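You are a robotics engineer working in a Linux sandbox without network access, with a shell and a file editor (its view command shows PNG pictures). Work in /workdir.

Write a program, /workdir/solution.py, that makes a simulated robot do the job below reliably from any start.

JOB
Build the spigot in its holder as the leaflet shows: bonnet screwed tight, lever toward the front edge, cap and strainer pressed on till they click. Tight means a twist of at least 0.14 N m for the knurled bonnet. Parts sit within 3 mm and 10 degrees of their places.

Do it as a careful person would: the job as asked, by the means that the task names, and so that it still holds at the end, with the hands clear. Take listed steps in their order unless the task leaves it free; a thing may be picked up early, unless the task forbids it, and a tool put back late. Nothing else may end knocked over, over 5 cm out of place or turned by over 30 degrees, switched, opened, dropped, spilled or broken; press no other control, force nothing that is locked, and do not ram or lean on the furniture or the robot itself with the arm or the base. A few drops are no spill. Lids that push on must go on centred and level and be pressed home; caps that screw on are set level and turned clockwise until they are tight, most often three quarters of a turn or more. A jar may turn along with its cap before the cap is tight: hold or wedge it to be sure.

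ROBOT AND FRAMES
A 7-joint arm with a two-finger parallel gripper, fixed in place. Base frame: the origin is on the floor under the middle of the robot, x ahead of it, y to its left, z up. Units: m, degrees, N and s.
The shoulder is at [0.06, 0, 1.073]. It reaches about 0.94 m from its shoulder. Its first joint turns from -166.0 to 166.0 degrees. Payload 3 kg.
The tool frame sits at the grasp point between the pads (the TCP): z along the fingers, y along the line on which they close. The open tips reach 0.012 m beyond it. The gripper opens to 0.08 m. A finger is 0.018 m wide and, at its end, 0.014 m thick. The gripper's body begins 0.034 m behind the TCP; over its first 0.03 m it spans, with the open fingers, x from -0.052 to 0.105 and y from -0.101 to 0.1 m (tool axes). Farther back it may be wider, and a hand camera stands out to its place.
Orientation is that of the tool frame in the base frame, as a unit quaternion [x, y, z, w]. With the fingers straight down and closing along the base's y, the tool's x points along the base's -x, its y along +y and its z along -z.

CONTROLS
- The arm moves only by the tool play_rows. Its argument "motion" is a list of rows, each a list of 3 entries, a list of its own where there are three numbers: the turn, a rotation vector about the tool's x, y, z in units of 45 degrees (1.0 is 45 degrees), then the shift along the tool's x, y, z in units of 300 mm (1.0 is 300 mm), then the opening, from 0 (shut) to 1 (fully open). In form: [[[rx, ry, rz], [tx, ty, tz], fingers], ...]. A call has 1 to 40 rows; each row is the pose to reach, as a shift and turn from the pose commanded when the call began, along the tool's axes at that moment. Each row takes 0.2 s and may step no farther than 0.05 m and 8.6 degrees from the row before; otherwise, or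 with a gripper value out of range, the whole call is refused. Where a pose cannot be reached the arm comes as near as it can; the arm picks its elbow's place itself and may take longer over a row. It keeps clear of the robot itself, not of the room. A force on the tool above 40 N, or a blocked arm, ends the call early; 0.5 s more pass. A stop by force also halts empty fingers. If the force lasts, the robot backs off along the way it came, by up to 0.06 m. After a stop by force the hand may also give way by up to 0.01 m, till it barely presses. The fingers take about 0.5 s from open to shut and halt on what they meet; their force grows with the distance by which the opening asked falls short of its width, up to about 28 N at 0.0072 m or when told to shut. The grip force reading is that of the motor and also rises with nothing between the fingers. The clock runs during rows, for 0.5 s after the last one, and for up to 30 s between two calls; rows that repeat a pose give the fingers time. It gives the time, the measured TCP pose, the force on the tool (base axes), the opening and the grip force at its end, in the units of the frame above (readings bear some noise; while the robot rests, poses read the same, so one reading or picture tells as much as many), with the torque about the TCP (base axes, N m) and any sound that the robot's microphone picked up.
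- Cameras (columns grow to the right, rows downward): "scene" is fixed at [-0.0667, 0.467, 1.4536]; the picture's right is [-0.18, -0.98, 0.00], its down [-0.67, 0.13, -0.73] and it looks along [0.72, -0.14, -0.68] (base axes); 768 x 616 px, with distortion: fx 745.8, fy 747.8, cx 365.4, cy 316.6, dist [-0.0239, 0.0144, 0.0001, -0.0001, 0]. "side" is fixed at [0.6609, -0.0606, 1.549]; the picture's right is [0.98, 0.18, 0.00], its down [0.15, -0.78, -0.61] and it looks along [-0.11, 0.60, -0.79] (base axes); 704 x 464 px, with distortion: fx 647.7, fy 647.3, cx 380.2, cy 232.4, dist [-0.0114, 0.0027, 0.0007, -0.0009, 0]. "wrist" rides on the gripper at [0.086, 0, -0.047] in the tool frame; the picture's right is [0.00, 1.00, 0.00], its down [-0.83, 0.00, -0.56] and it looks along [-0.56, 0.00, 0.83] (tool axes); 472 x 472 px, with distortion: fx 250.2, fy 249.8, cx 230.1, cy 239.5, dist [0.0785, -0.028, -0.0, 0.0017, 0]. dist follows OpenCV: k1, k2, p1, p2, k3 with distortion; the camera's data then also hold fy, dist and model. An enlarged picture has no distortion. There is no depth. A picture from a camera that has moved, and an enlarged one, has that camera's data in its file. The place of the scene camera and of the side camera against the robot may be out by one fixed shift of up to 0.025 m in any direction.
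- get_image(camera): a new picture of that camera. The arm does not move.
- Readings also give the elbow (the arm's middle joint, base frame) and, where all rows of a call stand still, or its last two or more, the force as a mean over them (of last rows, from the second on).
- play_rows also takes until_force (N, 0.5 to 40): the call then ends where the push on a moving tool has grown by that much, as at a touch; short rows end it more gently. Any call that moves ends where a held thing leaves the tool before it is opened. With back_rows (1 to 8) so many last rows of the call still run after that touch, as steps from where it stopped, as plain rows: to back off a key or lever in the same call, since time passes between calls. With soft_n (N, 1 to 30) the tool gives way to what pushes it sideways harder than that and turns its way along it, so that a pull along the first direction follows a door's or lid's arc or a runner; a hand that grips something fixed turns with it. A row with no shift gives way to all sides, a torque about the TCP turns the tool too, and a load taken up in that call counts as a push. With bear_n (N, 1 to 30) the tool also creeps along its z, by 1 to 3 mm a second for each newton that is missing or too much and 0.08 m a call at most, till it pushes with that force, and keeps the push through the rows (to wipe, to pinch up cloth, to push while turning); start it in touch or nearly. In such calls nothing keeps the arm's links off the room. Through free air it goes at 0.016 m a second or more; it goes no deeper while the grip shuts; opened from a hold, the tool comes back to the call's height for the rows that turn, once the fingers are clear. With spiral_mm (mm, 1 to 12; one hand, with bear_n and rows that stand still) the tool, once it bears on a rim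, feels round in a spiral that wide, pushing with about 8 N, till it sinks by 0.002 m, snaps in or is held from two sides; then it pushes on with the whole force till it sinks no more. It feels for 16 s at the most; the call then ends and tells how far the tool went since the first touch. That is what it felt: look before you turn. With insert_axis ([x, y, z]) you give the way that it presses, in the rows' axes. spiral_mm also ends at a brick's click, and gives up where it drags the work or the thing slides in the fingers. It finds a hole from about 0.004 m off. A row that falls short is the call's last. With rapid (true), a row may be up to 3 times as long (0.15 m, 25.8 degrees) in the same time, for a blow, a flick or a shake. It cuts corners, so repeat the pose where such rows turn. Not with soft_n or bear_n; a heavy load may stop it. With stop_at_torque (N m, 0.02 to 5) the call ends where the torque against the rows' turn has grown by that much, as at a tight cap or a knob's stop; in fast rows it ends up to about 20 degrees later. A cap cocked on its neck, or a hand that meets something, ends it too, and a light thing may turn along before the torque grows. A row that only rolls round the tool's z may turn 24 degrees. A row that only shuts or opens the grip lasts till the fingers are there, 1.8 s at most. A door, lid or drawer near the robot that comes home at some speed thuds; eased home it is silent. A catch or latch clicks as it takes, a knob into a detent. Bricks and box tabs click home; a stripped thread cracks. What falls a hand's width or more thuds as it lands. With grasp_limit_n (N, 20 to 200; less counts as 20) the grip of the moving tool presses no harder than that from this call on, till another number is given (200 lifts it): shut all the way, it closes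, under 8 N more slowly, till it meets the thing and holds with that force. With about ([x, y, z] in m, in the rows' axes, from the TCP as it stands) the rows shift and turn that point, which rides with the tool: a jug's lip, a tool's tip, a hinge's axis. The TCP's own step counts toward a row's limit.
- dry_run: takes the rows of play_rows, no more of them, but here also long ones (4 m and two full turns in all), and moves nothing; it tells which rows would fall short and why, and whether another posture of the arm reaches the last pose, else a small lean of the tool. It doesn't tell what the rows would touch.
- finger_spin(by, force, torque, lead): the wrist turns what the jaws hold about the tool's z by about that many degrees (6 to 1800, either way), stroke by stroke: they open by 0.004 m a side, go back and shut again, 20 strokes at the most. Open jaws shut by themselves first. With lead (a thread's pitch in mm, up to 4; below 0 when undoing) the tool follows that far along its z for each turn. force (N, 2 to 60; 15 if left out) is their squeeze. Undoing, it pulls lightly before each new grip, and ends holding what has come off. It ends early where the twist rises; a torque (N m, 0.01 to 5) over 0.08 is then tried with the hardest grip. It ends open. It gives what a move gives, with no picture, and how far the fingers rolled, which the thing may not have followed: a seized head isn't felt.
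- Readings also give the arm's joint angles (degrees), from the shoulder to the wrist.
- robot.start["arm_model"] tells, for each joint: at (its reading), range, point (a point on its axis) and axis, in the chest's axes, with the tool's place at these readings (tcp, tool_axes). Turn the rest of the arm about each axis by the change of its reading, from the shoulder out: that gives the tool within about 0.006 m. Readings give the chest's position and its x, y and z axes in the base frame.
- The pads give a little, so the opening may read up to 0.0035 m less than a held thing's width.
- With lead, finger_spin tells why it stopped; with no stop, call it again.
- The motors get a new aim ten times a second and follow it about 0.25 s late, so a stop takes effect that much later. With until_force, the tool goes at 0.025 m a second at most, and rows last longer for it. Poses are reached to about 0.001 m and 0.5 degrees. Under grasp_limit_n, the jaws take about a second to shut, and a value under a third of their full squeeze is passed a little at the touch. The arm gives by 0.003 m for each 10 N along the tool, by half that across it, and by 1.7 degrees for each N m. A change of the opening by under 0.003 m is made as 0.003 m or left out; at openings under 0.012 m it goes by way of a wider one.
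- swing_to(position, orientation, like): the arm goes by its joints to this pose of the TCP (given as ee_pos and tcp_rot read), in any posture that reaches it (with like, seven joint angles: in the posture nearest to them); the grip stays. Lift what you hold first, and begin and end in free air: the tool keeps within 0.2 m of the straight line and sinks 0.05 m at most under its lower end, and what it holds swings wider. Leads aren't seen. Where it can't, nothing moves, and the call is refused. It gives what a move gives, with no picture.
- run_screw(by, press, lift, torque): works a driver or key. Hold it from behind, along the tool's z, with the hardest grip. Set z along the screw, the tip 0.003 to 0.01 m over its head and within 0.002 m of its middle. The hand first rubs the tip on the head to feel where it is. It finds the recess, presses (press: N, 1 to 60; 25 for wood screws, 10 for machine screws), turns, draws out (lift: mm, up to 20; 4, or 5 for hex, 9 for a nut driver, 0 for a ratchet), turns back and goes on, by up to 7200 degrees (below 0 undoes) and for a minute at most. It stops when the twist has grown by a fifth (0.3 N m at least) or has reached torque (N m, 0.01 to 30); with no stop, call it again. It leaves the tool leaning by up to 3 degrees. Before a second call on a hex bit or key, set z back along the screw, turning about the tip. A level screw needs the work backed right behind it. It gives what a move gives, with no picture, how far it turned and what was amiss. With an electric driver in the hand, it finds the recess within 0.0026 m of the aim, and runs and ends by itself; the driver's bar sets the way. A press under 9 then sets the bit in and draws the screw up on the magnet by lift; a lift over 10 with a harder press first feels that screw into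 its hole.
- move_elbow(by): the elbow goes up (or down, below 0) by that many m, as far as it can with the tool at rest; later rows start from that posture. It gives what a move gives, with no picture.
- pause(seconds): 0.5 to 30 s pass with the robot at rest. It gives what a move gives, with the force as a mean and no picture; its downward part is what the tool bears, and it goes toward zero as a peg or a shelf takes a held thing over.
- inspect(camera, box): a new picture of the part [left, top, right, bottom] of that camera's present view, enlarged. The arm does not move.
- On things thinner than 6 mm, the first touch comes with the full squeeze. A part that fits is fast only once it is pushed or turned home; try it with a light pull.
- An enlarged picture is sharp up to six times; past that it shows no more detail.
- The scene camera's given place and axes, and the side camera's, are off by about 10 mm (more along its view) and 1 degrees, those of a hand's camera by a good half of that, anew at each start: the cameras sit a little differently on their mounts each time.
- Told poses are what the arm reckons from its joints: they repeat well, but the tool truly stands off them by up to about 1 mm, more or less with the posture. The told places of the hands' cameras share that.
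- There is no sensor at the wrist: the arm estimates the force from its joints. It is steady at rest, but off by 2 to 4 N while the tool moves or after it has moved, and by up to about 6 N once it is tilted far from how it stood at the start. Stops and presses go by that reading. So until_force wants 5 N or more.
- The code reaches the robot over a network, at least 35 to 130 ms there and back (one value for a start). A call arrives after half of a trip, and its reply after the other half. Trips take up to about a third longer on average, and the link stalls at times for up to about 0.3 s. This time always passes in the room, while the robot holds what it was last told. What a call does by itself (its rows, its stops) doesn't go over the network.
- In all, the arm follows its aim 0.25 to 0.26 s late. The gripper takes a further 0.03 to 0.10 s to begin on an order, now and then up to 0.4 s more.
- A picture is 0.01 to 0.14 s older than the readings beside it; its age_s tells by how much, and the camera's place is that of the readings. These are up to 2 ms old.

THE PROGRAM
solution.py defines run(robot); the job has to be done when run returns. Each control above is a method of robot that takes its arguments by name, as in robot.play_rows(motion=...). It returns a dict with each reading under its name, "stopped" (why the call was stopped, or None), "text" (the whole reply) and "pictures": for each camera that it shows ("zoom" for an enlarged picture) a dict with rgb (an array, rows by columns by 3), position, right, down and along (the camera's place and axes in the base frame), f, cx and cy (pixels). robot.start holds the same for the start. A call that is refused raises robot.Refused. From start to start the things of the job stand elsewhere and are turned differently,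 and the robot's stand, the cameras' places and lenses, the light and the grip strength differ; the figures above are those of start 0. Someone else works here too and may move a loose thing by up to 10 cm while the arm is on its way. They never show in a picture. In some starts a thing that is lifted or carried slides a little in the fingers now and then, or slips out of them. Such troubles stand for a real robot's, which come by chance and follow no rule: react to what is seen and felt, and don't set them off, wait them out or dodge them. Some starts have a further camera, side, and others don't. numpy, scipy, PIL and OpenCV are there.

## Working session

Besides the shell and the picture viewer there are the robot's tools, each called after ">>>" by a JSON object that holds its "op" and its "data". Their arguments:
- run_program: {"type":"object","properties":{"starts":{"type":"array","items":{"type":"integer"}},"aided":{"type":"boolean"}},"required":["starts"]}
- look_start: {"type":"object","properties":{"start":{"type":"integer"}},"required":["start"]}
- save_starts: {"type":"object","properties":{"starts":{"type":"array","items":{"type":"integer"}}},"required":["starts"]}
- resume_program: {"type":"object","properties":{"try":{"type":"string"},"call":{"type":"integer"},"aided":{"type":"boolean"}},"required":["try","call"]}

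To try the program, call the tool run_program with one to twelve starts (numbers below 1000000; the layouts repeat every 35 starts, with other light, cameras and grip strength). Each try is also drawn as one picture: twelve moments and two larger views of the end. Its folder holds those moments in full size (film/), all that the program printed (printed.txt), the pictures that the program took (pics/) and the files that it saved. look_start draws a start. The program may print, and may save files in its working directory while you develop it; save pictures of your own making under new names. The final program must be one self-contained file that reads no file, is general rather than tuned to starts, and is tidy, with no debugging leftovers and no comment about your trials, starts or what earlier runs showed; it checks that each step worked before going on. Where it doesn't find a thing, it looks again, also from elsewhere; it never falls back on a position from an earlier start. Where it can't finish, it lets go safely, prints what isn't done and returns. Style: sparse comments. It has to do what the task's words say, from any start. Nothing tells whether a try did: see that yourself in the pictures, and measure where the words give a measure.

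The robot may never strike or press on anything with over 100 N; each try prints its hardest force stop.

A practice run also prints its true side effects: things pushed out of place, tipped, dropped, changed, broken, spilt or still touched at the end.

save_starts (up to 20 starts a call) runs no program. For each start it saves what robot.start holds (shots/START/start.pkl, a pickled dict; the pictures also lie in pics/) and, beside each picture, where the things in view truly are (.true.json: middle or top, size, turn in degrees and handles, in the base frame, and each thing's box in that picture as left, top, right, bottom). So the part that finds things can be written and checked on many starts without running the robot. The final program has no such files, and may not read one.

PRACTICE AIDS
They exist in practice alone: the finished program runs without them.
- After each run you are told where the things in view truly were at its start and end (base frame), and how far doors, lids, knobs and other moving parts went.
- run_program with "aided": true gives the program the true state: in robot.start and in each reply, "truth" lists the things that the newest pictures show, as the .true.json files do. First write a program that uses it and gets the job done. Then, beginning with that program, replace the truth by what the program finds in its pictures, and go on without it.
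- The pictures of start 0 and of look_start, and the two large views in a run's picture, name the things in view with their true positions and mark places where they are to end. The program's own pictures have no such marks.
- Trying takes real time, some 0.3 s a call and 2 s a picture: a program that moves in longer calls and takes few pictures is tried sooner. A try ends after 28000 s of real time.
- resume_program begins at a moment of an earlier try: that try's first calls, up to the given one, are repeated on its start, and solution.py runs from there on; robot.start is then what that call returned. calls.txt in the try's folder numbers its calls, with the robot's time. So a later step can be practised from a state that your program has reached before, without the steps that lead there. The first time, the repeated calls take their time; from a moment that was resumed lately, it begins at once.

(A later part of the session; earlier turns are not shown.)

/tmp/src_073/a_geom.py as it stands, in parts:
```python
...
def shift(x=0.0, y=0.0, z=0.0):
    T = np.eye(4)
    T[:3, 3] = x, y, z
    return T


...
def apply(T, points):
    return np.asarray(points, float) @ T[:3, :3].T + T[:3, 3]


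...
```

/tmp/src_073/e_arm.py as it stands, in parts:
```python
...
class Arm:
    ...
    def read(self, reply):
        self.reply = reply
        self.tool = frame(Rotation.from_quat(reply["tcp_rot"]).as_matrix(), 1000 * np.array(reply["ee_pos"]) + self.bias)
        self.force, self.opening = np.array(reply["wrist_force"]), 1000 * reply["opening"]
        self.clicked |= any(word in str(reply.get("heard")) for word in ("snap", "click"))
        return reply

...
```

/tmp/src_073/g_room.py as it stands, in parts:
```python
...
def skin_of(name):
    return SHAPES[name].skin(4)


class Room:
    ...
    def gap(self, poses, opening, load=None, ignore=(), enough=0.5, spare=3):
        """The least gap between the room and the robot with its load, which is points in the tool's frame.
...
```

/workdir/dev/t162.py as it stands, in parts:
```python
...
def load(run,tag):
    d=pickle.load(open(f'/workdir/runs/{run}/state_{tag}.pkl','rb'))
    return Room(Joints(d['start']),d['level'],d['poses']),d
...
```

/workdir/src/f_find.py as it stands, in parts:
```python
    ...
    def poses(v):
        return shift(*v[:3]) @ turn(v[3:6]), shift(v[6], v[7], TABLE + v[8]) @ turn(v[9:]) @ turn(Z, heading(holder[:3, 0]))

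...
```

>>> {"op": "run_program", "data": {"starts": [252,253,254,255,256,257,258,259,260,261,262,263]}}

```text
start 252: the program ran to its end; ended at 653 s after 408 calls; force stops 0; side effects: none; picture: runs/082_start252/film.png
truly, at the start (base frame, m): spigot body middle [0.256, 0.46, 0.758], turned -36.0 degrees; valve liner middle [0.206, 0.544, 0.755], turned -84.0 degrees; valve core middle [0.352, 0.427, 0.773], turned 18.0 degrees; stem seal middle [0.509, 0.672, 0.755], turned -7.0 degrees; spigot lever middle [0.434, 0.411, 0.746], turned 122.0 degrees; shank gasket middle [0.502, 0.618, 0.762], turned -97.0 degrees; knurled bonnet middle [0.332, 0.61, 0.75], turned 169.0 degrees; stem cap middle [0.56, 0.479, 0.748], turned -7.0 degrees; mesh strainer middle [0.499, 0.56, 0.757], turned 159.0 degrees; gift bottle middle [0.073, 0.465, 0.812], turned -25.0 degrees
truly, at the end (base frame, m): spigot body middle [0.384, 0.555, 0.792], turned 0.0 degrees; valve liner middle [0.384, 0.555, 0.793], turned -89.0 degrees; valve core middle [0.384, 0.555, 0.811], turned -180.0 degrees; stem seal middle [0.384, 0.555, 0.811], turned 93.0 degrees; spigot lever middle [0.384, 0.534, 0.828], turned 0.0 degrees; shank gasket middle [0.414, 0.555, 0.791], turned -90.0 degrees; knurled bonnet middle [0.384, 0.555, 0.812], turned 103.0 degrees; stem cap middle [0.384, 0.555, 0.843], turned 1.0 degrees; mesh strainer middle [0.451, 0.556, 0.792], turned -90.0 degrees; gift bottle middle [0.073, 0.465, 0.812], turned -25.0 degrees; gift bottle middle [0.073, 0.55, 0.812], turned 0.0 degrees; gift bottle middle [0.073, 0.635, 0.812], turned 25.0 degrees; parts rest middle [0.502, 0.616, 0.748], turned -7.0 degrees
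The spigot is built.

start 253: the program ran to its end; ended at 635 s after 433 calls; force stops 1, the hardest at 43 N; side effects: none; picture: runs/082_start253/film.png
truly, at the start (base frame, m): spigot body middle [0.535, 0.625, 0.758], turned -64.0 degrees; valve liner middle [0.357, 0.425, 0.755], turned -140.0 degrees; valve core middle [0.589, 0.362, 0.773], turned -44.0 degrees; stem seal middle [0.654, 0.618, 0.755], turned 2.0 degrees; spigot lever middle [0.483, 0.386, 0.746], turned 9.0 degrees; shank gasket middle [0.656, 0.563, 0.762], turned -88.0 degrees; knurled bonnet middle [0.442, 0.564, 0.75], turned 65.0 degrees; stem cap middle [0.634, 0.407, 0.748], turned 14.0 degrees; mesh strainer middle [0.663, 0.506, 0.757], turned 169.0 degrees; gift bottle middle [0.223, 0.415, 0.812], turned -25.0 degrees; gift bottle middle [0.223, 0.5, 0.812], turned 0.0 degrees; gift bottle middle [0.223, 0.585, 0.812], turned 25.0 degrees; carrying handle middle [0.055, 0.376, 0.761], turned 90.0 degrees; handle rest middle [0.055, 0.375, 0.749], turned 0.0 degrees
truly, at the end (base frame, m): spigot body middle [0.535, 0.505, 0.792], turned 0.0 degrees; valve liner middle [0.535, 0.505, 0.793], turned -180.0 degrees; valve core middle [0.535, 0.505, 0.811], turned 0.0 degrees; stem seal middle [0.536, 0.505, 0.811], turned -126.0 degrees; spigot lever middle [0.535, 0.484, 0.828], turned 0.0 degrees; shank gasket middle [0.565, 0.505, 0.792], turned -90.0 degrees; knurled bonnet middle [0.535, 0.505, 0.812], turned 50.0 degrees; stem cap middle [0.535, 0.505, 0.843], turned 10.0 degrees; mesh strainer middle [0.602, 0.505, 0.792], turned -100.0 degrees; gift bottle middle [0.223, 0.415, 0.812], turned -25.0 degrees; gift bottle middle [0.223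, 0.5, 0.812], turned 0.0 degrees; gift bottle middle [0.223, 0.585, 0.812], turned 25.0 degrees; parts rest middle [0.656, 0.563, 0.748], turned 2.0 degrees; carrying handle middle [0.055, 0.376, 0.761], turned 90.0 degrees
The spigot is built.

start 254: the program ran to its end; ended at 675 s after 431 calls; force stops 0; side effects: none; picture: runs/082_start254/film.png
truly, at the start (base frame, m): spigot body middle [0.457, 0.639, 0.758], turned -64.0 degrees; valve liner middle [0.285, 0.475, 0.755], turned -13.0 degrees; valve core middle [0.317, 0.528, 0.773], turned 124.0 degrees; stem seal middle [0.548, 0.603, 0.755], turned 21.0 degrees; spigot lever middle [0.532, 0.411, 0.746], turned 74.0 degrees; shank gasket middle [0.568, 0.551, 0.762], turned -69.0 degrees; knurled bonnet middle [0.376, 0.525, 0.75], turned -28.0 degrees; stem cap middle [0.634, 0.403, 0.748], turned 29.0 degrees; mesh strainer middle [0.593, 0.5, 0.757], turned -173.0 degrees; gift bottle middle [0.173, 0.5, 0.812], turned 0.0 degrees; gift bottle middle [0.173, 0.585, 0.812], turned 25.0 degrees; gift bottle middle [0.173, 0.415, 0.812], turned -25.0 degrees; carrier base middle [0.005, 0.495, 0.746], turned 0.0 degrees; handle knob middle [-0.055, 0.6, 0.75], turned 0.0 degrees; carrying handle middle [0.005, 0.376, 0.761], turned 90.0 degrees; carrier leaflet middle [-0.035, 0.804, 0.873], turned 0.0 degrees
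truly, at the end (base frame, m): spigot body middle [0.485, 0.504, 0.792], turned 0.0 degrees; valve liner middle [0.485, 0.504, 0.793], turned -91.0 degrees; valve core middle [0.485, 0.504, 0.811], turned 180.0 degrees; stem seal middle [0.486, 0.504, 0.811], turned 82.0 degrees; spigot lever middle [0.485, 0.483, 0.828], turned 0.0 degrees; shank gasket middle [0.515, 0.505, 0.792], turned -90.0 degrees; knurled bonnet middle [0.485, 0.504, 0.812], turned -59.0 degrees; stem cap middle [0.485, 0.504, 0.843], turned 44.0 degrees; mesh strainer middle [0.552, 0.505, 0.792], turned -90.0 degrees; gift bottle middle [0.173, 0.415, 0.812], turned -25.0 degrees; gift bottle middle [0.173, 0.5, 0.812], turned 0.0 degrees; gift bottle middle [0.173, 0.585, 0.812], turned 25.0 degrees; parts rest middle [0.568, 0.55, 0.748], turned 21.0 degrees
The spigot is built.

start 255: the program ran to its end; ended at 798 s after 450 calls; force stops 0; side effects: none; picture: runs/082_start255/film.png
truly, at the start (base frame, m): spigot body middle [0.828, 0.157, 0.758], turned 27.0 degrees; valve liner middle [0.572, 0.111, 0.755], turned -156.0 degrees; valve core middle [0.47, 0.082, 0.773], turned 90.0 degrees; stem seal middle [0.825, 0.041, 0.755], turned -39.0 degrees; spigot lever middle [0.598, -0.034, 0.746], turned 106.0 degrees; shank gasket middle [0.79, -0.002, 0.762], turned -129.0 degrees; knurled bonnet middle [0.629, 0.191, 0.75], turned -80.0 degrees; stem cap middle [0.633, -0.105, 0.748], turned -65.0 degrees; mesh strainer middle [0.758, -0.05, 0.757], turned 128.0 degrees; gift bottle middle [0.416, 0.242, 0.812], turned -70.0 degrees; gift bottle middle [0.476, 0.302, 0.812], turned -45.0 degrees; gift bottle middle [0.536, 0.362, 0.812],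 turned -20.0 degrees; carrying handle middle [0.269, 0.333, 0.761], turned 45.0 degrees; carrier base middle [0.354, 0.417, 0.746], turned -45.0 degrees; handle rest middle [0.269, 0.332, 0.749], turned -45.0 degrees; handle knob middle [0.385, 0.534, 0.75], turned -45.0 degrees
truly, at the end (base frame, m): spigot body middle [0.7, 0.086, 0.792], turned -45.0 degrees; valve liner middle [0.7, 0.086, 0.793], turned -136.0 degrees; valve core middle [0.7, 0.086, 0.811], turned 132.0 degrees; stem seal middle [0.701, 0.086, 0.811], turned -30.0 degrees; spigot lever middle [0.684, 0.072, 0.829], turned -48.0 degrees; shank gasket middle [0.721, 0.064, 0.791], turned -135.0 degrees; knurled bonnet middle [0.7, 0.086, 0.812], turned -106.0 degrees; stem cap middle [0.7, 0.086, 0.843], turned -52.0 degrees; mesh strainer middle [0.747, 0.038, 0.792], turned 46.0 degrees; gift bottle middle [0.416, 0.242, 0.812], turned -70.0 degrees; gift bottle middle [0.476, 0.302, 0.812], turned -45.0 degrees; gift bottle middle [0.536, 0.362, 0.812], turned -20.0 degrees; parts rest middle [0.79, -0.003, 0.748], turned -39.0 degrees
The spigot is built.

start 256: the program ran to its end; ended at 765 s after 468 calls; force stops 1, the hardest at 40 N; side effects: none; picture: runs/082_start256/film.png
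truly, at the start (base frame, m): spigot body middle [0.401, 0.335, 0.758], turned 27.0 degrees; valve liner middle [0.412, 0.442, 0.755], turned -95.0 degrees; valve core middle [0.44, 0.663, 0.773], turned -126.0 degrees; stem seal middle [0.558, 0.593, 0.755], turned 17.0 degrees; spigot lever middle [0.664, 0.417, 0.746], turned -101.0 degrees; shank gasket middle [0.574, 0.54, 0.762], turned -73.0 degrees; knurled bonnet middle [0.406, 0.575, 0.75], turned 125.0 degrees; stem cap middle [0.524, 0.425, 0.748], turned 33.0 degrees; mesh strainer middle [0.595, 0.487, 0.757], turned -177.0 degrees; gift bottle middle [0.173, 0.415, 0.812], turned -25.0 degrees; gift bottle middle [0.173, 0.5, 0.812], turned 0.0 degrees; parts rest middle [0.574, 0.539, 0.748], turned 17.0 degrees; gift bottle middle [0.173, 0.585, 0.812], turned 25.0 degrees
truly, at the end (base frame, m): spigot body middle [0.485, 0.505, 0.792], turned 0.0 degrees; valve liner middle [0.484, 0.505, 0.793], turned -90.0 degrees; valve core middle [0.484, 0.505, 0.811], turned -178.0 degrees; stem seal middle [0.484, 0.505, 0.811], turned -87.0 degrees; spigot lever middle [0.485, 0.484, 0.828], turned 3.0 degrees; shank gasket middle [0.514, 0.505, 0.792], turned -90.0 degrees; knurled bonnet middle [0.484, 0.505, 0.812], turned 125.0 degrees; stem cap middle [0.484, 0.505, 0.843], turned 30.0 degrees; mesh strainer middle [0.551, 0.505, 0.792], turned 90.0 degrees; gift bottle middle [0.173, 0.415, 0.812], turned -25.0 degrees; gift bottle middle [0.173, 0.5, 0.812], turned 0.0 degrees; gift bottle middle [0.173, 0.585, 0.812], turned 25.0 degrees; parts rest middle [0.574, 0.54, 0.748], turned 17.0 degrees
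The spigot is built.

start 257: the program ran to its end; ended at 618 s after 433 calls; force stops 0; side effects: none; picture: runs/082_start257/film.png
truly, at the start (base frame, m): spigot body middle [0.373, 0.364, 0.758], turned 88.0 degrees; valve liner middle [0.527, 0.646, 0.755], turned 34.0 degrees; valve core middle [0.375, 0.517, 0.773], turned 94.0 degrees; stem seal middle [0.596, 0.524, 0.755], turned 27.0 degrees; spigot lever middle [0.543, 0.342, 0.746], turned -115.0 degrees; shank gasket middle [0.62, 0.475, 0.762], turned -63.0 degrees; knurled bonnet middle [0.288, 0.618, 0.75], turned 151.0 degrees; stem cap middle [0.615, 0.346, 0.748], turned 137.0 degrees; mesh strainer middle [0.65, 0.426, 0.757], turned -167.0 degrees
truly, at the end (base frame, m): spigot body middle [0.484, 0.505, 0.792], turned -1.0 degrees; valve liner middle [0.483, 0.505, 0.793], turned 89.0 degrees; valve core middle [0.483, 0.505, 0.811], turned 0.0 degrees; stem seal middle [0.483, 0.505, 0.811], turned -29.0 degrees; spigot lever middle [0.483, 0.484, 0.828], turned 0.0 degrees; shank gasket middle [0.513, 0.504, 0.792], turned -91.0 degrees; knurled bonnet middle [0.483, 0.505, 0.812], turned 88.0 degrees; stem cap middle [0.483, 0.505, 0.843], turned 138.0 degrees; mesh strainer middle [0.55, 0.503, 0.792], turned 90.0 degrees; gift bottle middle [0.173, 0.415, 0.812], turned -25.0 degrees; gift bottle middle [0.173, 0.5, 0.812], turned 0.0 degrees; gift bottle middle [0.173, 0.585, 0.812], turned 25.0 degrees; parts rest middle [0.621, 0.474, 0.748], turned 27.0 degrees
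The spigot is built.

start 258: the program ran to its end; ended at 845 s after 468 calls; force stops 0; side effects: none; picture: runs/082_start258/film.png
truly, at the start (base frame, m): spigot body middle [0.314, 0.473, 0.758], turned -118.0 degrees; valve liner middle [0.512, 0.606, 0.755], turned -125.0 degrees; valve core middle [0.299, 0.566, 0.773], turned 113.0 degrees; stem seal middle [0.591, 0.618, 0.755], turned 3.0 degrees; spigot lever middle [0.469, 0.439, 0.746], turned -135.0 degrees; shank gasket middle [0.595, 0.563, 0.762], turned -87.0 degrees; knurled bonnet middle [0.225, 0.656, 0.75], turned -86.0 degrees; stem cap middle [0.509, 0.503, 0.748], turned -164.0 degrees; mesh strainer middle [0.603, 0.506, 0.757], turned 170.0 degrees
truly, at the end (base frame, m): spigot body middle [0.434, 0.605, 0.792], turned 0.0 degrees; valve liner middle [0.434, 0.605, 0.793], turned -180.0 degrees; valve core middle [0.434, 0.605, 0.811], turned 1.0 degrees; stem seal middle [0.433, 0.605, 0.811], turned -49.0 degrees; spigot lever middle [0.435, 0.584, 0.828], turned 1.0 degrees; shank gasket middle [0.464, 0.604, 0.792], turned -90.0 degrees; knurled bonnet middle [0.434, 0.605, 0.812], turned -131.0 degrees; stem cap middle [0.434, 0.605, 0.843], turned -153.0 degrees; mesh strainer middle [0.501, 0.605, 0.792], turned -90.0 degrees; gift bottle middle [0.123, 0.515, 0.812], turned -25.0 degrees; gift bottle middle [0.123, 0.6, 0.812], turned 0.0 degrees; gift bottle middle [0.123, 0.685, 0.812], turned 25.0 degrees; parts rest middle [0.595, 0.561, 0.748], turned 4.0 degrees
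The spigot is built.

start 259: the program ran to its end; ended at 794 s after 498 calls; force stops 0; side effects: none; picture: runs/082_start259/film.png
truly, at the start (base frame, m): spigot body middle [0.048, 0.653, 0.758], turned 12.0 degrees; valve liner middle [0.16, 0.639, 0.755], turned -30.0 degrees; valve core middle [0.067, 0.561, 0.773], turned -139.0 degrees; stem seal middle [0.359, 0.805, 0.755], turned 11.0 degrees; spigot lever middle [0.286, 0.555, 0.746], turned 88.0 degrees; shank gasket middle [0.37, 0.751, 0.762], turned -79.0 degrees; knurled bonnet middle [0.097, 0.728, 0.75], turned -42.0 degrees; stem cap middle [0.403, 0.586, 0.748], turned -18.0 degrees; mesh strainer middle [0.385, 0.696, 0.757], turned 178.0 degrees
truly, at the end (base frame, m): spigot body middle [0.235, 0.705, 0.792], turned 1.0 degrees; valve liner middle [0.235, 0.705, 0.794], turned 0.0 degrees; valve core middle [0.235, 0.705, 0.811], turned -176.0 degrees; stem seal middle [0.235, 0.704, 0.811], turned 166.0 degrees; spigot lever middle [0.237, 0.684, 0.828], turned 4.0 degrees; shank gasket middle [0.265, 0.705, 0.793], turned 91.0 degrees; knurled bonnet middle [0.235, 0.705, 0.812], turned -61.0 degrees; stem cap middle [0.235, 0.705, 0.843], turned -7.0 degrees; mesh strainer middle [0.302, 0.705, 0.792], turned -90.0 degrees; gift bottle middle [-0.077, 0.615, 0.812], turned -25.0 degrees; gift bottle middle [-0.077, 0.7, 0.812], turned 0.0 degrees; parts rest middle [0.37, 0.751, 0.748], turned 11.0 degrees
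The spigot is built.

start 260: the program ran to its end; ended at 725 s after 457 calls; force stops 0; side effects: none; picture: runs/082_start260/film.png
truly, at the start (base frame, m): spigot body middle [0.636, 0.55, 0.758], turned -123.0 degrees; valve liner middle [0.564, 0.309, 0.755], turned -158.0 degrees; valve core middle [0.655, 0.456, 0.773], turned 143.0 degrees; stem seal middle [0.745, 0.523, 0.755], turned 3.0 degrees; spigot lever middle [0.663, 0.393, 0.746], turned 16.0 degrees; shank gasket middle [0.747, 0.468, 0.762], turned -87.0 degrees; knurled bonnet middle [0.49, 0.449, 0.75], turned 81.0 degrees; stem cap middle [0.641, 0.325, 0.748], turned -22.0 degrees; mesh strainer middle [0.754, 0.411, 0.757], turned 169.0 degrees; carrying handle middle [0.105, 0.326, 0.761], turned 90.0 degrees; carrier base middle [0.105, 0.445, 0.746], turned 0.0 degrees; gift bottle middle [0.273, 0.45, 0.812], turned 0.0 degrees; gift bottle middle [0.273, 0.365, 0.812], turned -25.0 degrees; handle rest middle [0.105, 0.325, 0.749], turned 0.0 degrees; gift bottle middle [0.273, 0.535, 0.812], turned 25.0 degrees; handle knob middle [0.045, 0.55, 0.75], turned 0.0 degrees
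truly, at the end (base frame, m): spigot body middle [0.585, 0.455, 0.792], turned 0.0 degrees; valve liner middle [0.585, 0.455, 0.793], turned -180.0 degrees; valve core middle [0.585, 0.456, 0.811], turned -179.0 degrees; stem seal middle [0.584, 0.455, 0.811], turned 125.0 degrees; spigot lever middle [0.585, 0.434, 0.829], turned 1.0 degrees; shank gasket middle [0.615, 0.455, 0.792], turned -90.0 degrees; knurled bonnet middle [0.585, 0.455, 0.812], turned 11.0 degrees; stem cap middle [0.585, 0.455, 0.843], turned -31.0 degrees; mesh strainer middle [0.652, 0.455, 0.792], turned 90.0 degrees; gift bottle middle [0.273, 0.365, 0.812], turned -25.0 degrees; gift bottle middle [0.273, 0.45, 0.812], turned 0.0 degrees; gift bottle middle [0.273, 0.535, 0.812], turned 25.0 degrees; carrying handle middle [0.105, 0.326, 0.761], turned 90.0 degrees
The spigot is built.

start 261: the program ran to its end; ended at 718 s after 464 calls; force stops 0; side effects: none; picture: runs/082_start261/film.png
truly, at the start (base frame, m): spigot body middle [0.172, 0.66, 0.758], turned -95.0 degrees; valve liner middle [0.412, 0.74, 0.755], turned 86.0 degrees; valve core middle [0.086, 0.545, 0.773], turned 161.0 degrees; stem seal middle [0.487, 0.663, 0.755], turned -34.0 degrees; spigot lever middle [0.332, 0.475, 0.746], turned -164.0 degrees; shank gasket middle [0.457, 0.617, 0.762], turned -124.0 degrees; knurled bonnet middle [0.342, 0.733, 0.75], turned 99.0 degrees; stem cap middle [0.441, 0.489, 0.748], turned -6.0 degrees; mesh strainer middle [0.429, 0.567, 0.757], turned 133.0 degrees
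truly, at the end (base frame, m): spigot body middle [0.334, 0.605, 0.792], turned 0.0 degrees; valve liner middle [0.334, 0.605, 0.793], turned 0.0 degrees; valve core middle [0.334, 0.605, 0.811], turned -1.0 degrees; stem seal middle [0.334, 0.605, 0.811], turned -99.0 degrees; spigot lever middle [0.333, 0.584, 0.828], turned -1.0 degrees; shank gasket middle [0.364, 0.605, 0.791], turned -90.0 degrees; knurled bonnet middle [0.334, 0.605, 0.812], turned 81.0 degrees; stem cap middle [0.334, 0.605, 0.843], turned 10.0 degrees; mesh strainer middle [0.401, 0.605, 0.792], turned 91.0 degrees; gift bottle middle [0.023, 0.515, 0.812], turned -25.0 degrees; gift bottle middle [0.023, 0.6, 0.812], turned 0.0 degrees; parts rest middle [0.456, 0.616, 0.748], turned -34.0 degrees; gift bottle middle [0.023, 0.685, 0.812], turned 25.0 degrees
The spigot is built.

start 262: the program ran to its end; ended at 673 s after 440 calls; force stops 0; side effects: none; picture: runs/082_start262/film.png
truly, at the start (base frame, m): spigot body middle [0.459, 0.383, 0.758], turned 90.0 degrees; valve liner middle [0.645, 0.342, 0.755], turned 144.0 degrees; valve core middle [0.63, 0.389, 0.773], turned -40.0 degrees; stem seal middle [0.748, 0.546, 0.755], turned -6.0 degrees; spigot lever middle [0.537, 0.368, 0.746], turned -12.0 degrees; shank gasket middle [0.743, 0.491, 0.762], turned -96.0 degrees; knurled bonnet middle [0.475, 0.493, 0.75], turned 29.0 degrees; stem cap middle [0.697, 0.351, 0.748], turned -108.0 degrees; mesh strainer middle [0.741, 0.434, 0.757], turned 161.0 degrees; gift bottle middle [0.273, 0.415, 0.812], turned -25.0 degrees; gift bottle middle [0.273, 0.5, 0.812], turned 0.0 degrees; carrying handle middle [0.105, 0.376, 0.761], turned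 90.0 degrees; handle rest middle [0.105, 0.375, 0.749], turned 0.0 degrees; gift bottle middle [0.273, 0.585, 0.812], turned 25.0 degrees; carrier base middle [0.105, 0.495, 0.746], turned 0.0 degrees
truly, at the end (base frame, m): spigot body middle [0.585, 0.504, 0.792], turned 0.0 degrees; valve liner middle [0.585, 0.504, 0.793], turned -180.0 degrees; valve core middle [0.584, 0.504, 0.811], turned -1.0 degrees; stem seal middle [0.585, 0.504, 0.811], turned -141.0 degrees; spigot lever middle [0.584, 0.483, 0.829], turned -1.0 degrees; shank gasket middle [0.615, 0.504, 0.792], turned 90.0 degrees; knurled bonnet middle [0.585, 0.504, 0.812], turned -22.0 degrees; stem cap middle [0.584, 0.504, 0.843], turned -98.0 degrees; mesh strainer middle [0.652, 0.505, 0.792], turned 90.0 degrees; gift bottle middle [0.273, 0.415, 0.812], turned -25.0 degrees; gift bottle middle [0.273, 0.5, 0.812], turned 0.0 degrees; gift bottle middle [0.273, 0.585, 0.812], turned 25.0 degrees; carrying handle middle [0.105, 0.376, 0.761], turned 90.0 degrees; handle rest middle [0.105, 0.375, 0.749], turned 0.0 degrees
The spigot is built.

start 263: the program ran to its end; ended at 817 s after 463 calls; force stops 0; side effects: none; picture: runs/082_start263/film.png
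truly, at the start (base frame, m): spigot body middle [0.459, 0.644, 0.758], turned -164.0 degrees; valve liner middle [0.389, 0.724, 0.755], turned -69.0 degrees; valve core middle [0.316, 0.47, 0.773], turned 120.0 degrees; stem seal middle [0.536, 0.597, 0.755], turned -41.0 degrees; spigot lever middle [0.226, 0.53, 0.746], turned 171.0 degrees; shank gasket middle [0.5, 0.556, 0.762], turned -131.0 degrees; knurled bonnet middle [0.284, 0.576, 0.75], turned -123.0 degrees; stem cap middle [0.334, 0.329, 0.748], turned -23.0 degrees; mesh strainer middle [0.466, 0.51, 0.757], turned 125.0 degrees; parts rest middle [0.499, 0.555, 0.748], turned -41.0 degrees
truly, at the end (base frame, m): spigot body middle [0.381, 0.545, 0.792], turned -45.0 degrees; valve liner middle [0.381, 0.545, 0.793], turned -47.0 degrees; valve core middle [0.381, 0.545, 0.811], turned 135.0 degrees; stem seal middle [0.381, 0.545, 0.811], turned 130.0 degrees; spigot lever middle [0.366, 0.53, 0.828], turned -45.0 degrees; shank gasket middle [0.402, 0.524, 0.791], turned -135.0 degrees; knurled bonnet middle [0.381, 0.545, 0.812], turned -156.0 degrees; stem cap middle [0.381, 0.545, 0.843], turned -13.0 degrees; mesh strainer middle [0.429, 0.498, 0.792], turned 46.0 degrees; parts rest middle [0.5, 0.555, 0.748], turned -41.0 degrees; gift bottle middle [0.098, 0.701, 0.812], turned -70.0 degrees; gift bottle middle [0.158, 0.762, 0.812], turned -45.0 degrees
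The spigot is built.
```

```bash
cd /workdir && for d in runs/082_start*; do echo "== $(basename $d)"; grep -E "AGAIN|FAILED|hemmed|no route|stuck|refused" $d/notes.txt | cut -c1-120; grep " lift " $d/notes.txt | grep -v "\[-\?0.0, -\?0.0, 25.0\]"; done; for s in 253 256; do echo "-- $s"; grep -n -B7 -A5 -iE "stopped:.*(40|limit)" runs/082_start$s/notes.txt | cut -c1-190; done
```

```text
== 082_start252
c206    lift [-6.0, 10.4, 25.0]
== 082_start253
== 082_start254
== 082_start255
c44 AGAIN the body is not where it was
== 082_start256
c401 AGAIN the strainer has left the fingers
== 082_start257
== 082_start258
c41 AGAIN the body is not where it was
== 082_start259
c41 AGAIN the body is not where it was
== 082_start260
c33 hemmed in core
c52 hemmed in seal
c70 hemmed in strainer
== 082_start261
== 082_start262
c34 hemmed in seal
c53 hemmed in strainer
== 082_start263
c65 AGAIN the liner is not where it was
-- 253
105-c137    push -2.2 lag 1.7 [-0.8, -0.9, 3.0] [0.1, 0.3, 1.3] False
106-c138    push -1.3 lag 4.1 [-1.7, -1.8, 8.1] [0.2, 0.4, 1.2] False
107-c139    push -1.2 lag 6.5 [-2.6, -2.4, 11.9] [0.2, 0.4, 1.1] False
108-c140    push -1.1 lag 8.9 [-1.7, -1.4, 14.5] [0.1, 0.4, 1.0] False
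109-c141    push -1.0 lag 11.1 [-3.4, -2.9, 19.8] [0.1, 0.7, 0.7] False
110-c142    push -0.7 lag 13.5 [-2.8, -2.3, 22.8] [-0.1, 0.7, 0.6] False
111-c143    push -0.6 lag 15.9 [-2.3, -1.8, 25.6] [-0.1, 0.7, 0.5] False
112:c144    stopped: stopped in row 2: the force on the tool passed its limit at 43 N (the readings are from after the stop); the commanded pose is now the measured one [0.6, -1.1, 3.2]
113-c147    again holder [0.12 0.04 0.09 | -0.0 -0.0 0.0] 0.78 #56
114-c148    again body [-0.03 0.28 0.00 | 0.0 0.0 -0.1] 0.69 #57
115-c149 liner on base [0.22 -0.23 0.31 | -1.3 -1.4 0.0] 0.68 #58
116-c149 liner felt 0.24 seen 0.31
117-c149    truth []
-- 256
87-c115    push -5.9 lag 0.4 [-0.2, -0.3, 0.3] [0.3, -0.1, 3.8] False
88-c116    push -3.8 lag 2.1 [-1.2, -1.7, 5.2] [0.1, -0.1, 3.0] False
89-c117    push -3.0 lag 4.5 [-2.0, -2.4, 8.1] [0.3, 0.1, 2.9] False
90-c118    push -2.9 lag 6.8 [-2.5, -2.2, 13.0] [0.3, 0.2, 2.7] False
91-c119    push -2.7 lag 8.6 [-1.9, -2.0, 15.8] [-0.2, 0.2, 2.0] False
92-c120    push -2.0 lag 10.9 [-3.3, -3.0, 20.5] [-0.1, 0.2, 1.8] False
93-c121    push -1.8 lag 13.2 [-2.9, -1.8, 23.5] [-0.1, 0.1, 1.6] False
94:c122    stopped: stopped in row 2: the force on the tool passed its limit at 40 N (the readings are from after the stop); the commanded pose is now the measured one [0.1, -0.2, 4.3]
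95-c125    again holder [0.08 -0.32 -0.16 | -0.0 0.0 0.0] 0.80 #50
96-c126    again body [-0.11 0.41 0.01 | 0.0 -0.0 0.1] 0.67 #51
97-c127 liner on base [0.3 0.0 0.1 | z -0.037 0.005 0.999 yaw 89.8] 0.65 #52
98-c127 liner felt 1.01 seen 0.11
99-c127    truth []
```

```bash
cd /workdir && grep -n -B6 -A3 "lift \[-6" runs/082_start252/notes.txt | cut -c1-190; cat > dev/t252.py <<'E'
__name__='x'
exec(open('/workdir/dev/t162.py').read())
np.set_printoptions(precision=1,suppress=True,linewidth=160)
room,d=load('082_start252','survey')
L=pickle.load(open('/workdir/runs/082_start252/log.pkl','rb'))['views']
v=[v for v in L if v['call']>206][0]; room.poses.clear(); room.poses.update(v['poses']); name,held=v['held']
tool=shift(6,-10.4,-25)@v['tool']; w=v['opening']; load_=apply(held,skin_of(name))
for z in (6,12,18,25,42,60):
    T=shift(z=z)@tool
    print(name,z,[(n,round(room.gap([T],o,l,ignore=('bench','rest'),enough=-9),1)) for n,o,l in(('hand',None,None),('fingers',w,None),('load',None,load_))])
print({n:(inv(room.poses['holder'])@T)[:3,3].round() .tolist() for n,T in room.poses.items()},(inv(room.poses['holder'])@tool))
E
OMP_NUM_THREADS=1 python3 dev/t252.py
```

```text
161-c198 bonnet plan lean 19 roll -93 G [-1.1 0.3 21.9 | z 0.330 -0.089 -0.940 yaw -15.0] 42.00
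162-c201    stayed 0.76 [-0.4, -0.6, 0.0] moved 0.76 [-0.4, -0.6, 0.0]
163-c201 bonnet lies [330.31 609.37 739.39 | 0.2 0.6 0.1] 0.77 change [-0.36 -0.63 0.06 | -0.0 -0.1 0.0] #82
164-c201 bonnet plan lean 20 roll -93 G [-1.1 0.3 21.9 | z 0.330 -0.089 -0.940 yaw -15.0] 42.00
165-c204    stayed 0.79 [-0.1, -0.1, 0.2] moved 0.79 [-0.1, -0.1, 0.2]
166-c204 bonnet lies [330.41 609.19 739.58 | 0.0 0.0 0.2] 0.79 change [-0.05 -0.11 0.18 | 0.0 0.0 0.0] #83
167:c206    lift [-6.0, 10.4, 25.0]
168-c208 in hand [-6.8 0.2 21.5 | z 0.346 -0.002 -0.938 yaw -15.8] 0.73 change [-0.4, 0.0, 0.1] [0.0, -0.3, 0.0] open 41.20 34.70 #84
169-c208 bonnet deliver lean 20 roll -37 drop 6.0
170-c211 in hand [-6.7 0.2 21.4 | z 0.342 -0.002 -0.940 yaw -15.7] 0.80 change [0.1, -0.0, -0.0] [0.0, 0.2, 0.0] open 41.20 34.40 #85
bonnet 6 [('hand', np.float64(9.5)), ('fingers', np.float64(9.5)), ('load', np.float64(0.5))]
bonnet 12 [('hand', np.float64(11.8)), ('fingers', np.float64(11.8)), ('load', np.float64(4.2))]
bonnet 18 [('hand', np.float64(14.2)), ('fingers', np.float64(12.1)), ('load', np.float64(10.2))]
bonnet 25 [('hand', np.float64(15.7)), ('fingers', np.float64(12.1)), ('load', np.float64(12.3))]
bonnet 42 [('hand', np.float64(24.0)), ('fingers', np.float64(11.2)), ('load', np.float64(12.3))]
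bonnet 60 [('hand', 30), ('fingers', np.float64(17.0)), ('load', np.float64(12.3))]
{'holder': [-0.0, 0.0, 0.0], 'leaflet': [-3.0, 226.0, -0.0], 'rest': [117.0, 62.0, -0.0], 'gasket': [118.0, 63.0, 22.0], 'strainer': [95.0, 9.0, 18.0], 'lever': [31.0, -155.0, -0.0], 'cap': [175.0, -76.0, -0.0], 'bottle [ 71. 466. 739.]': [-312.0, -89.0, 0.0], 'bottle [ 71. 634. 739.]': [-313.0, 79.0, 0.0], 'bottle [ 71. 550. 739.]': [-313.0, -5.0, 0.0], 'body': [-1.0, -0.0, 34.0], 'liner': [-1.0, -0.0, 38.0], 'core': [-1.0, -0.0, 38.0], 'seal': [-1.0, -1.0, 71.0]} [[  0.9  -0.3   0.3 -54.6]
 [ -0.2  -1.   -0.1  54.3]
 [  0.3  -0.   -0.9  22.3]
 [  0.    0.    0.    1. ]]
```

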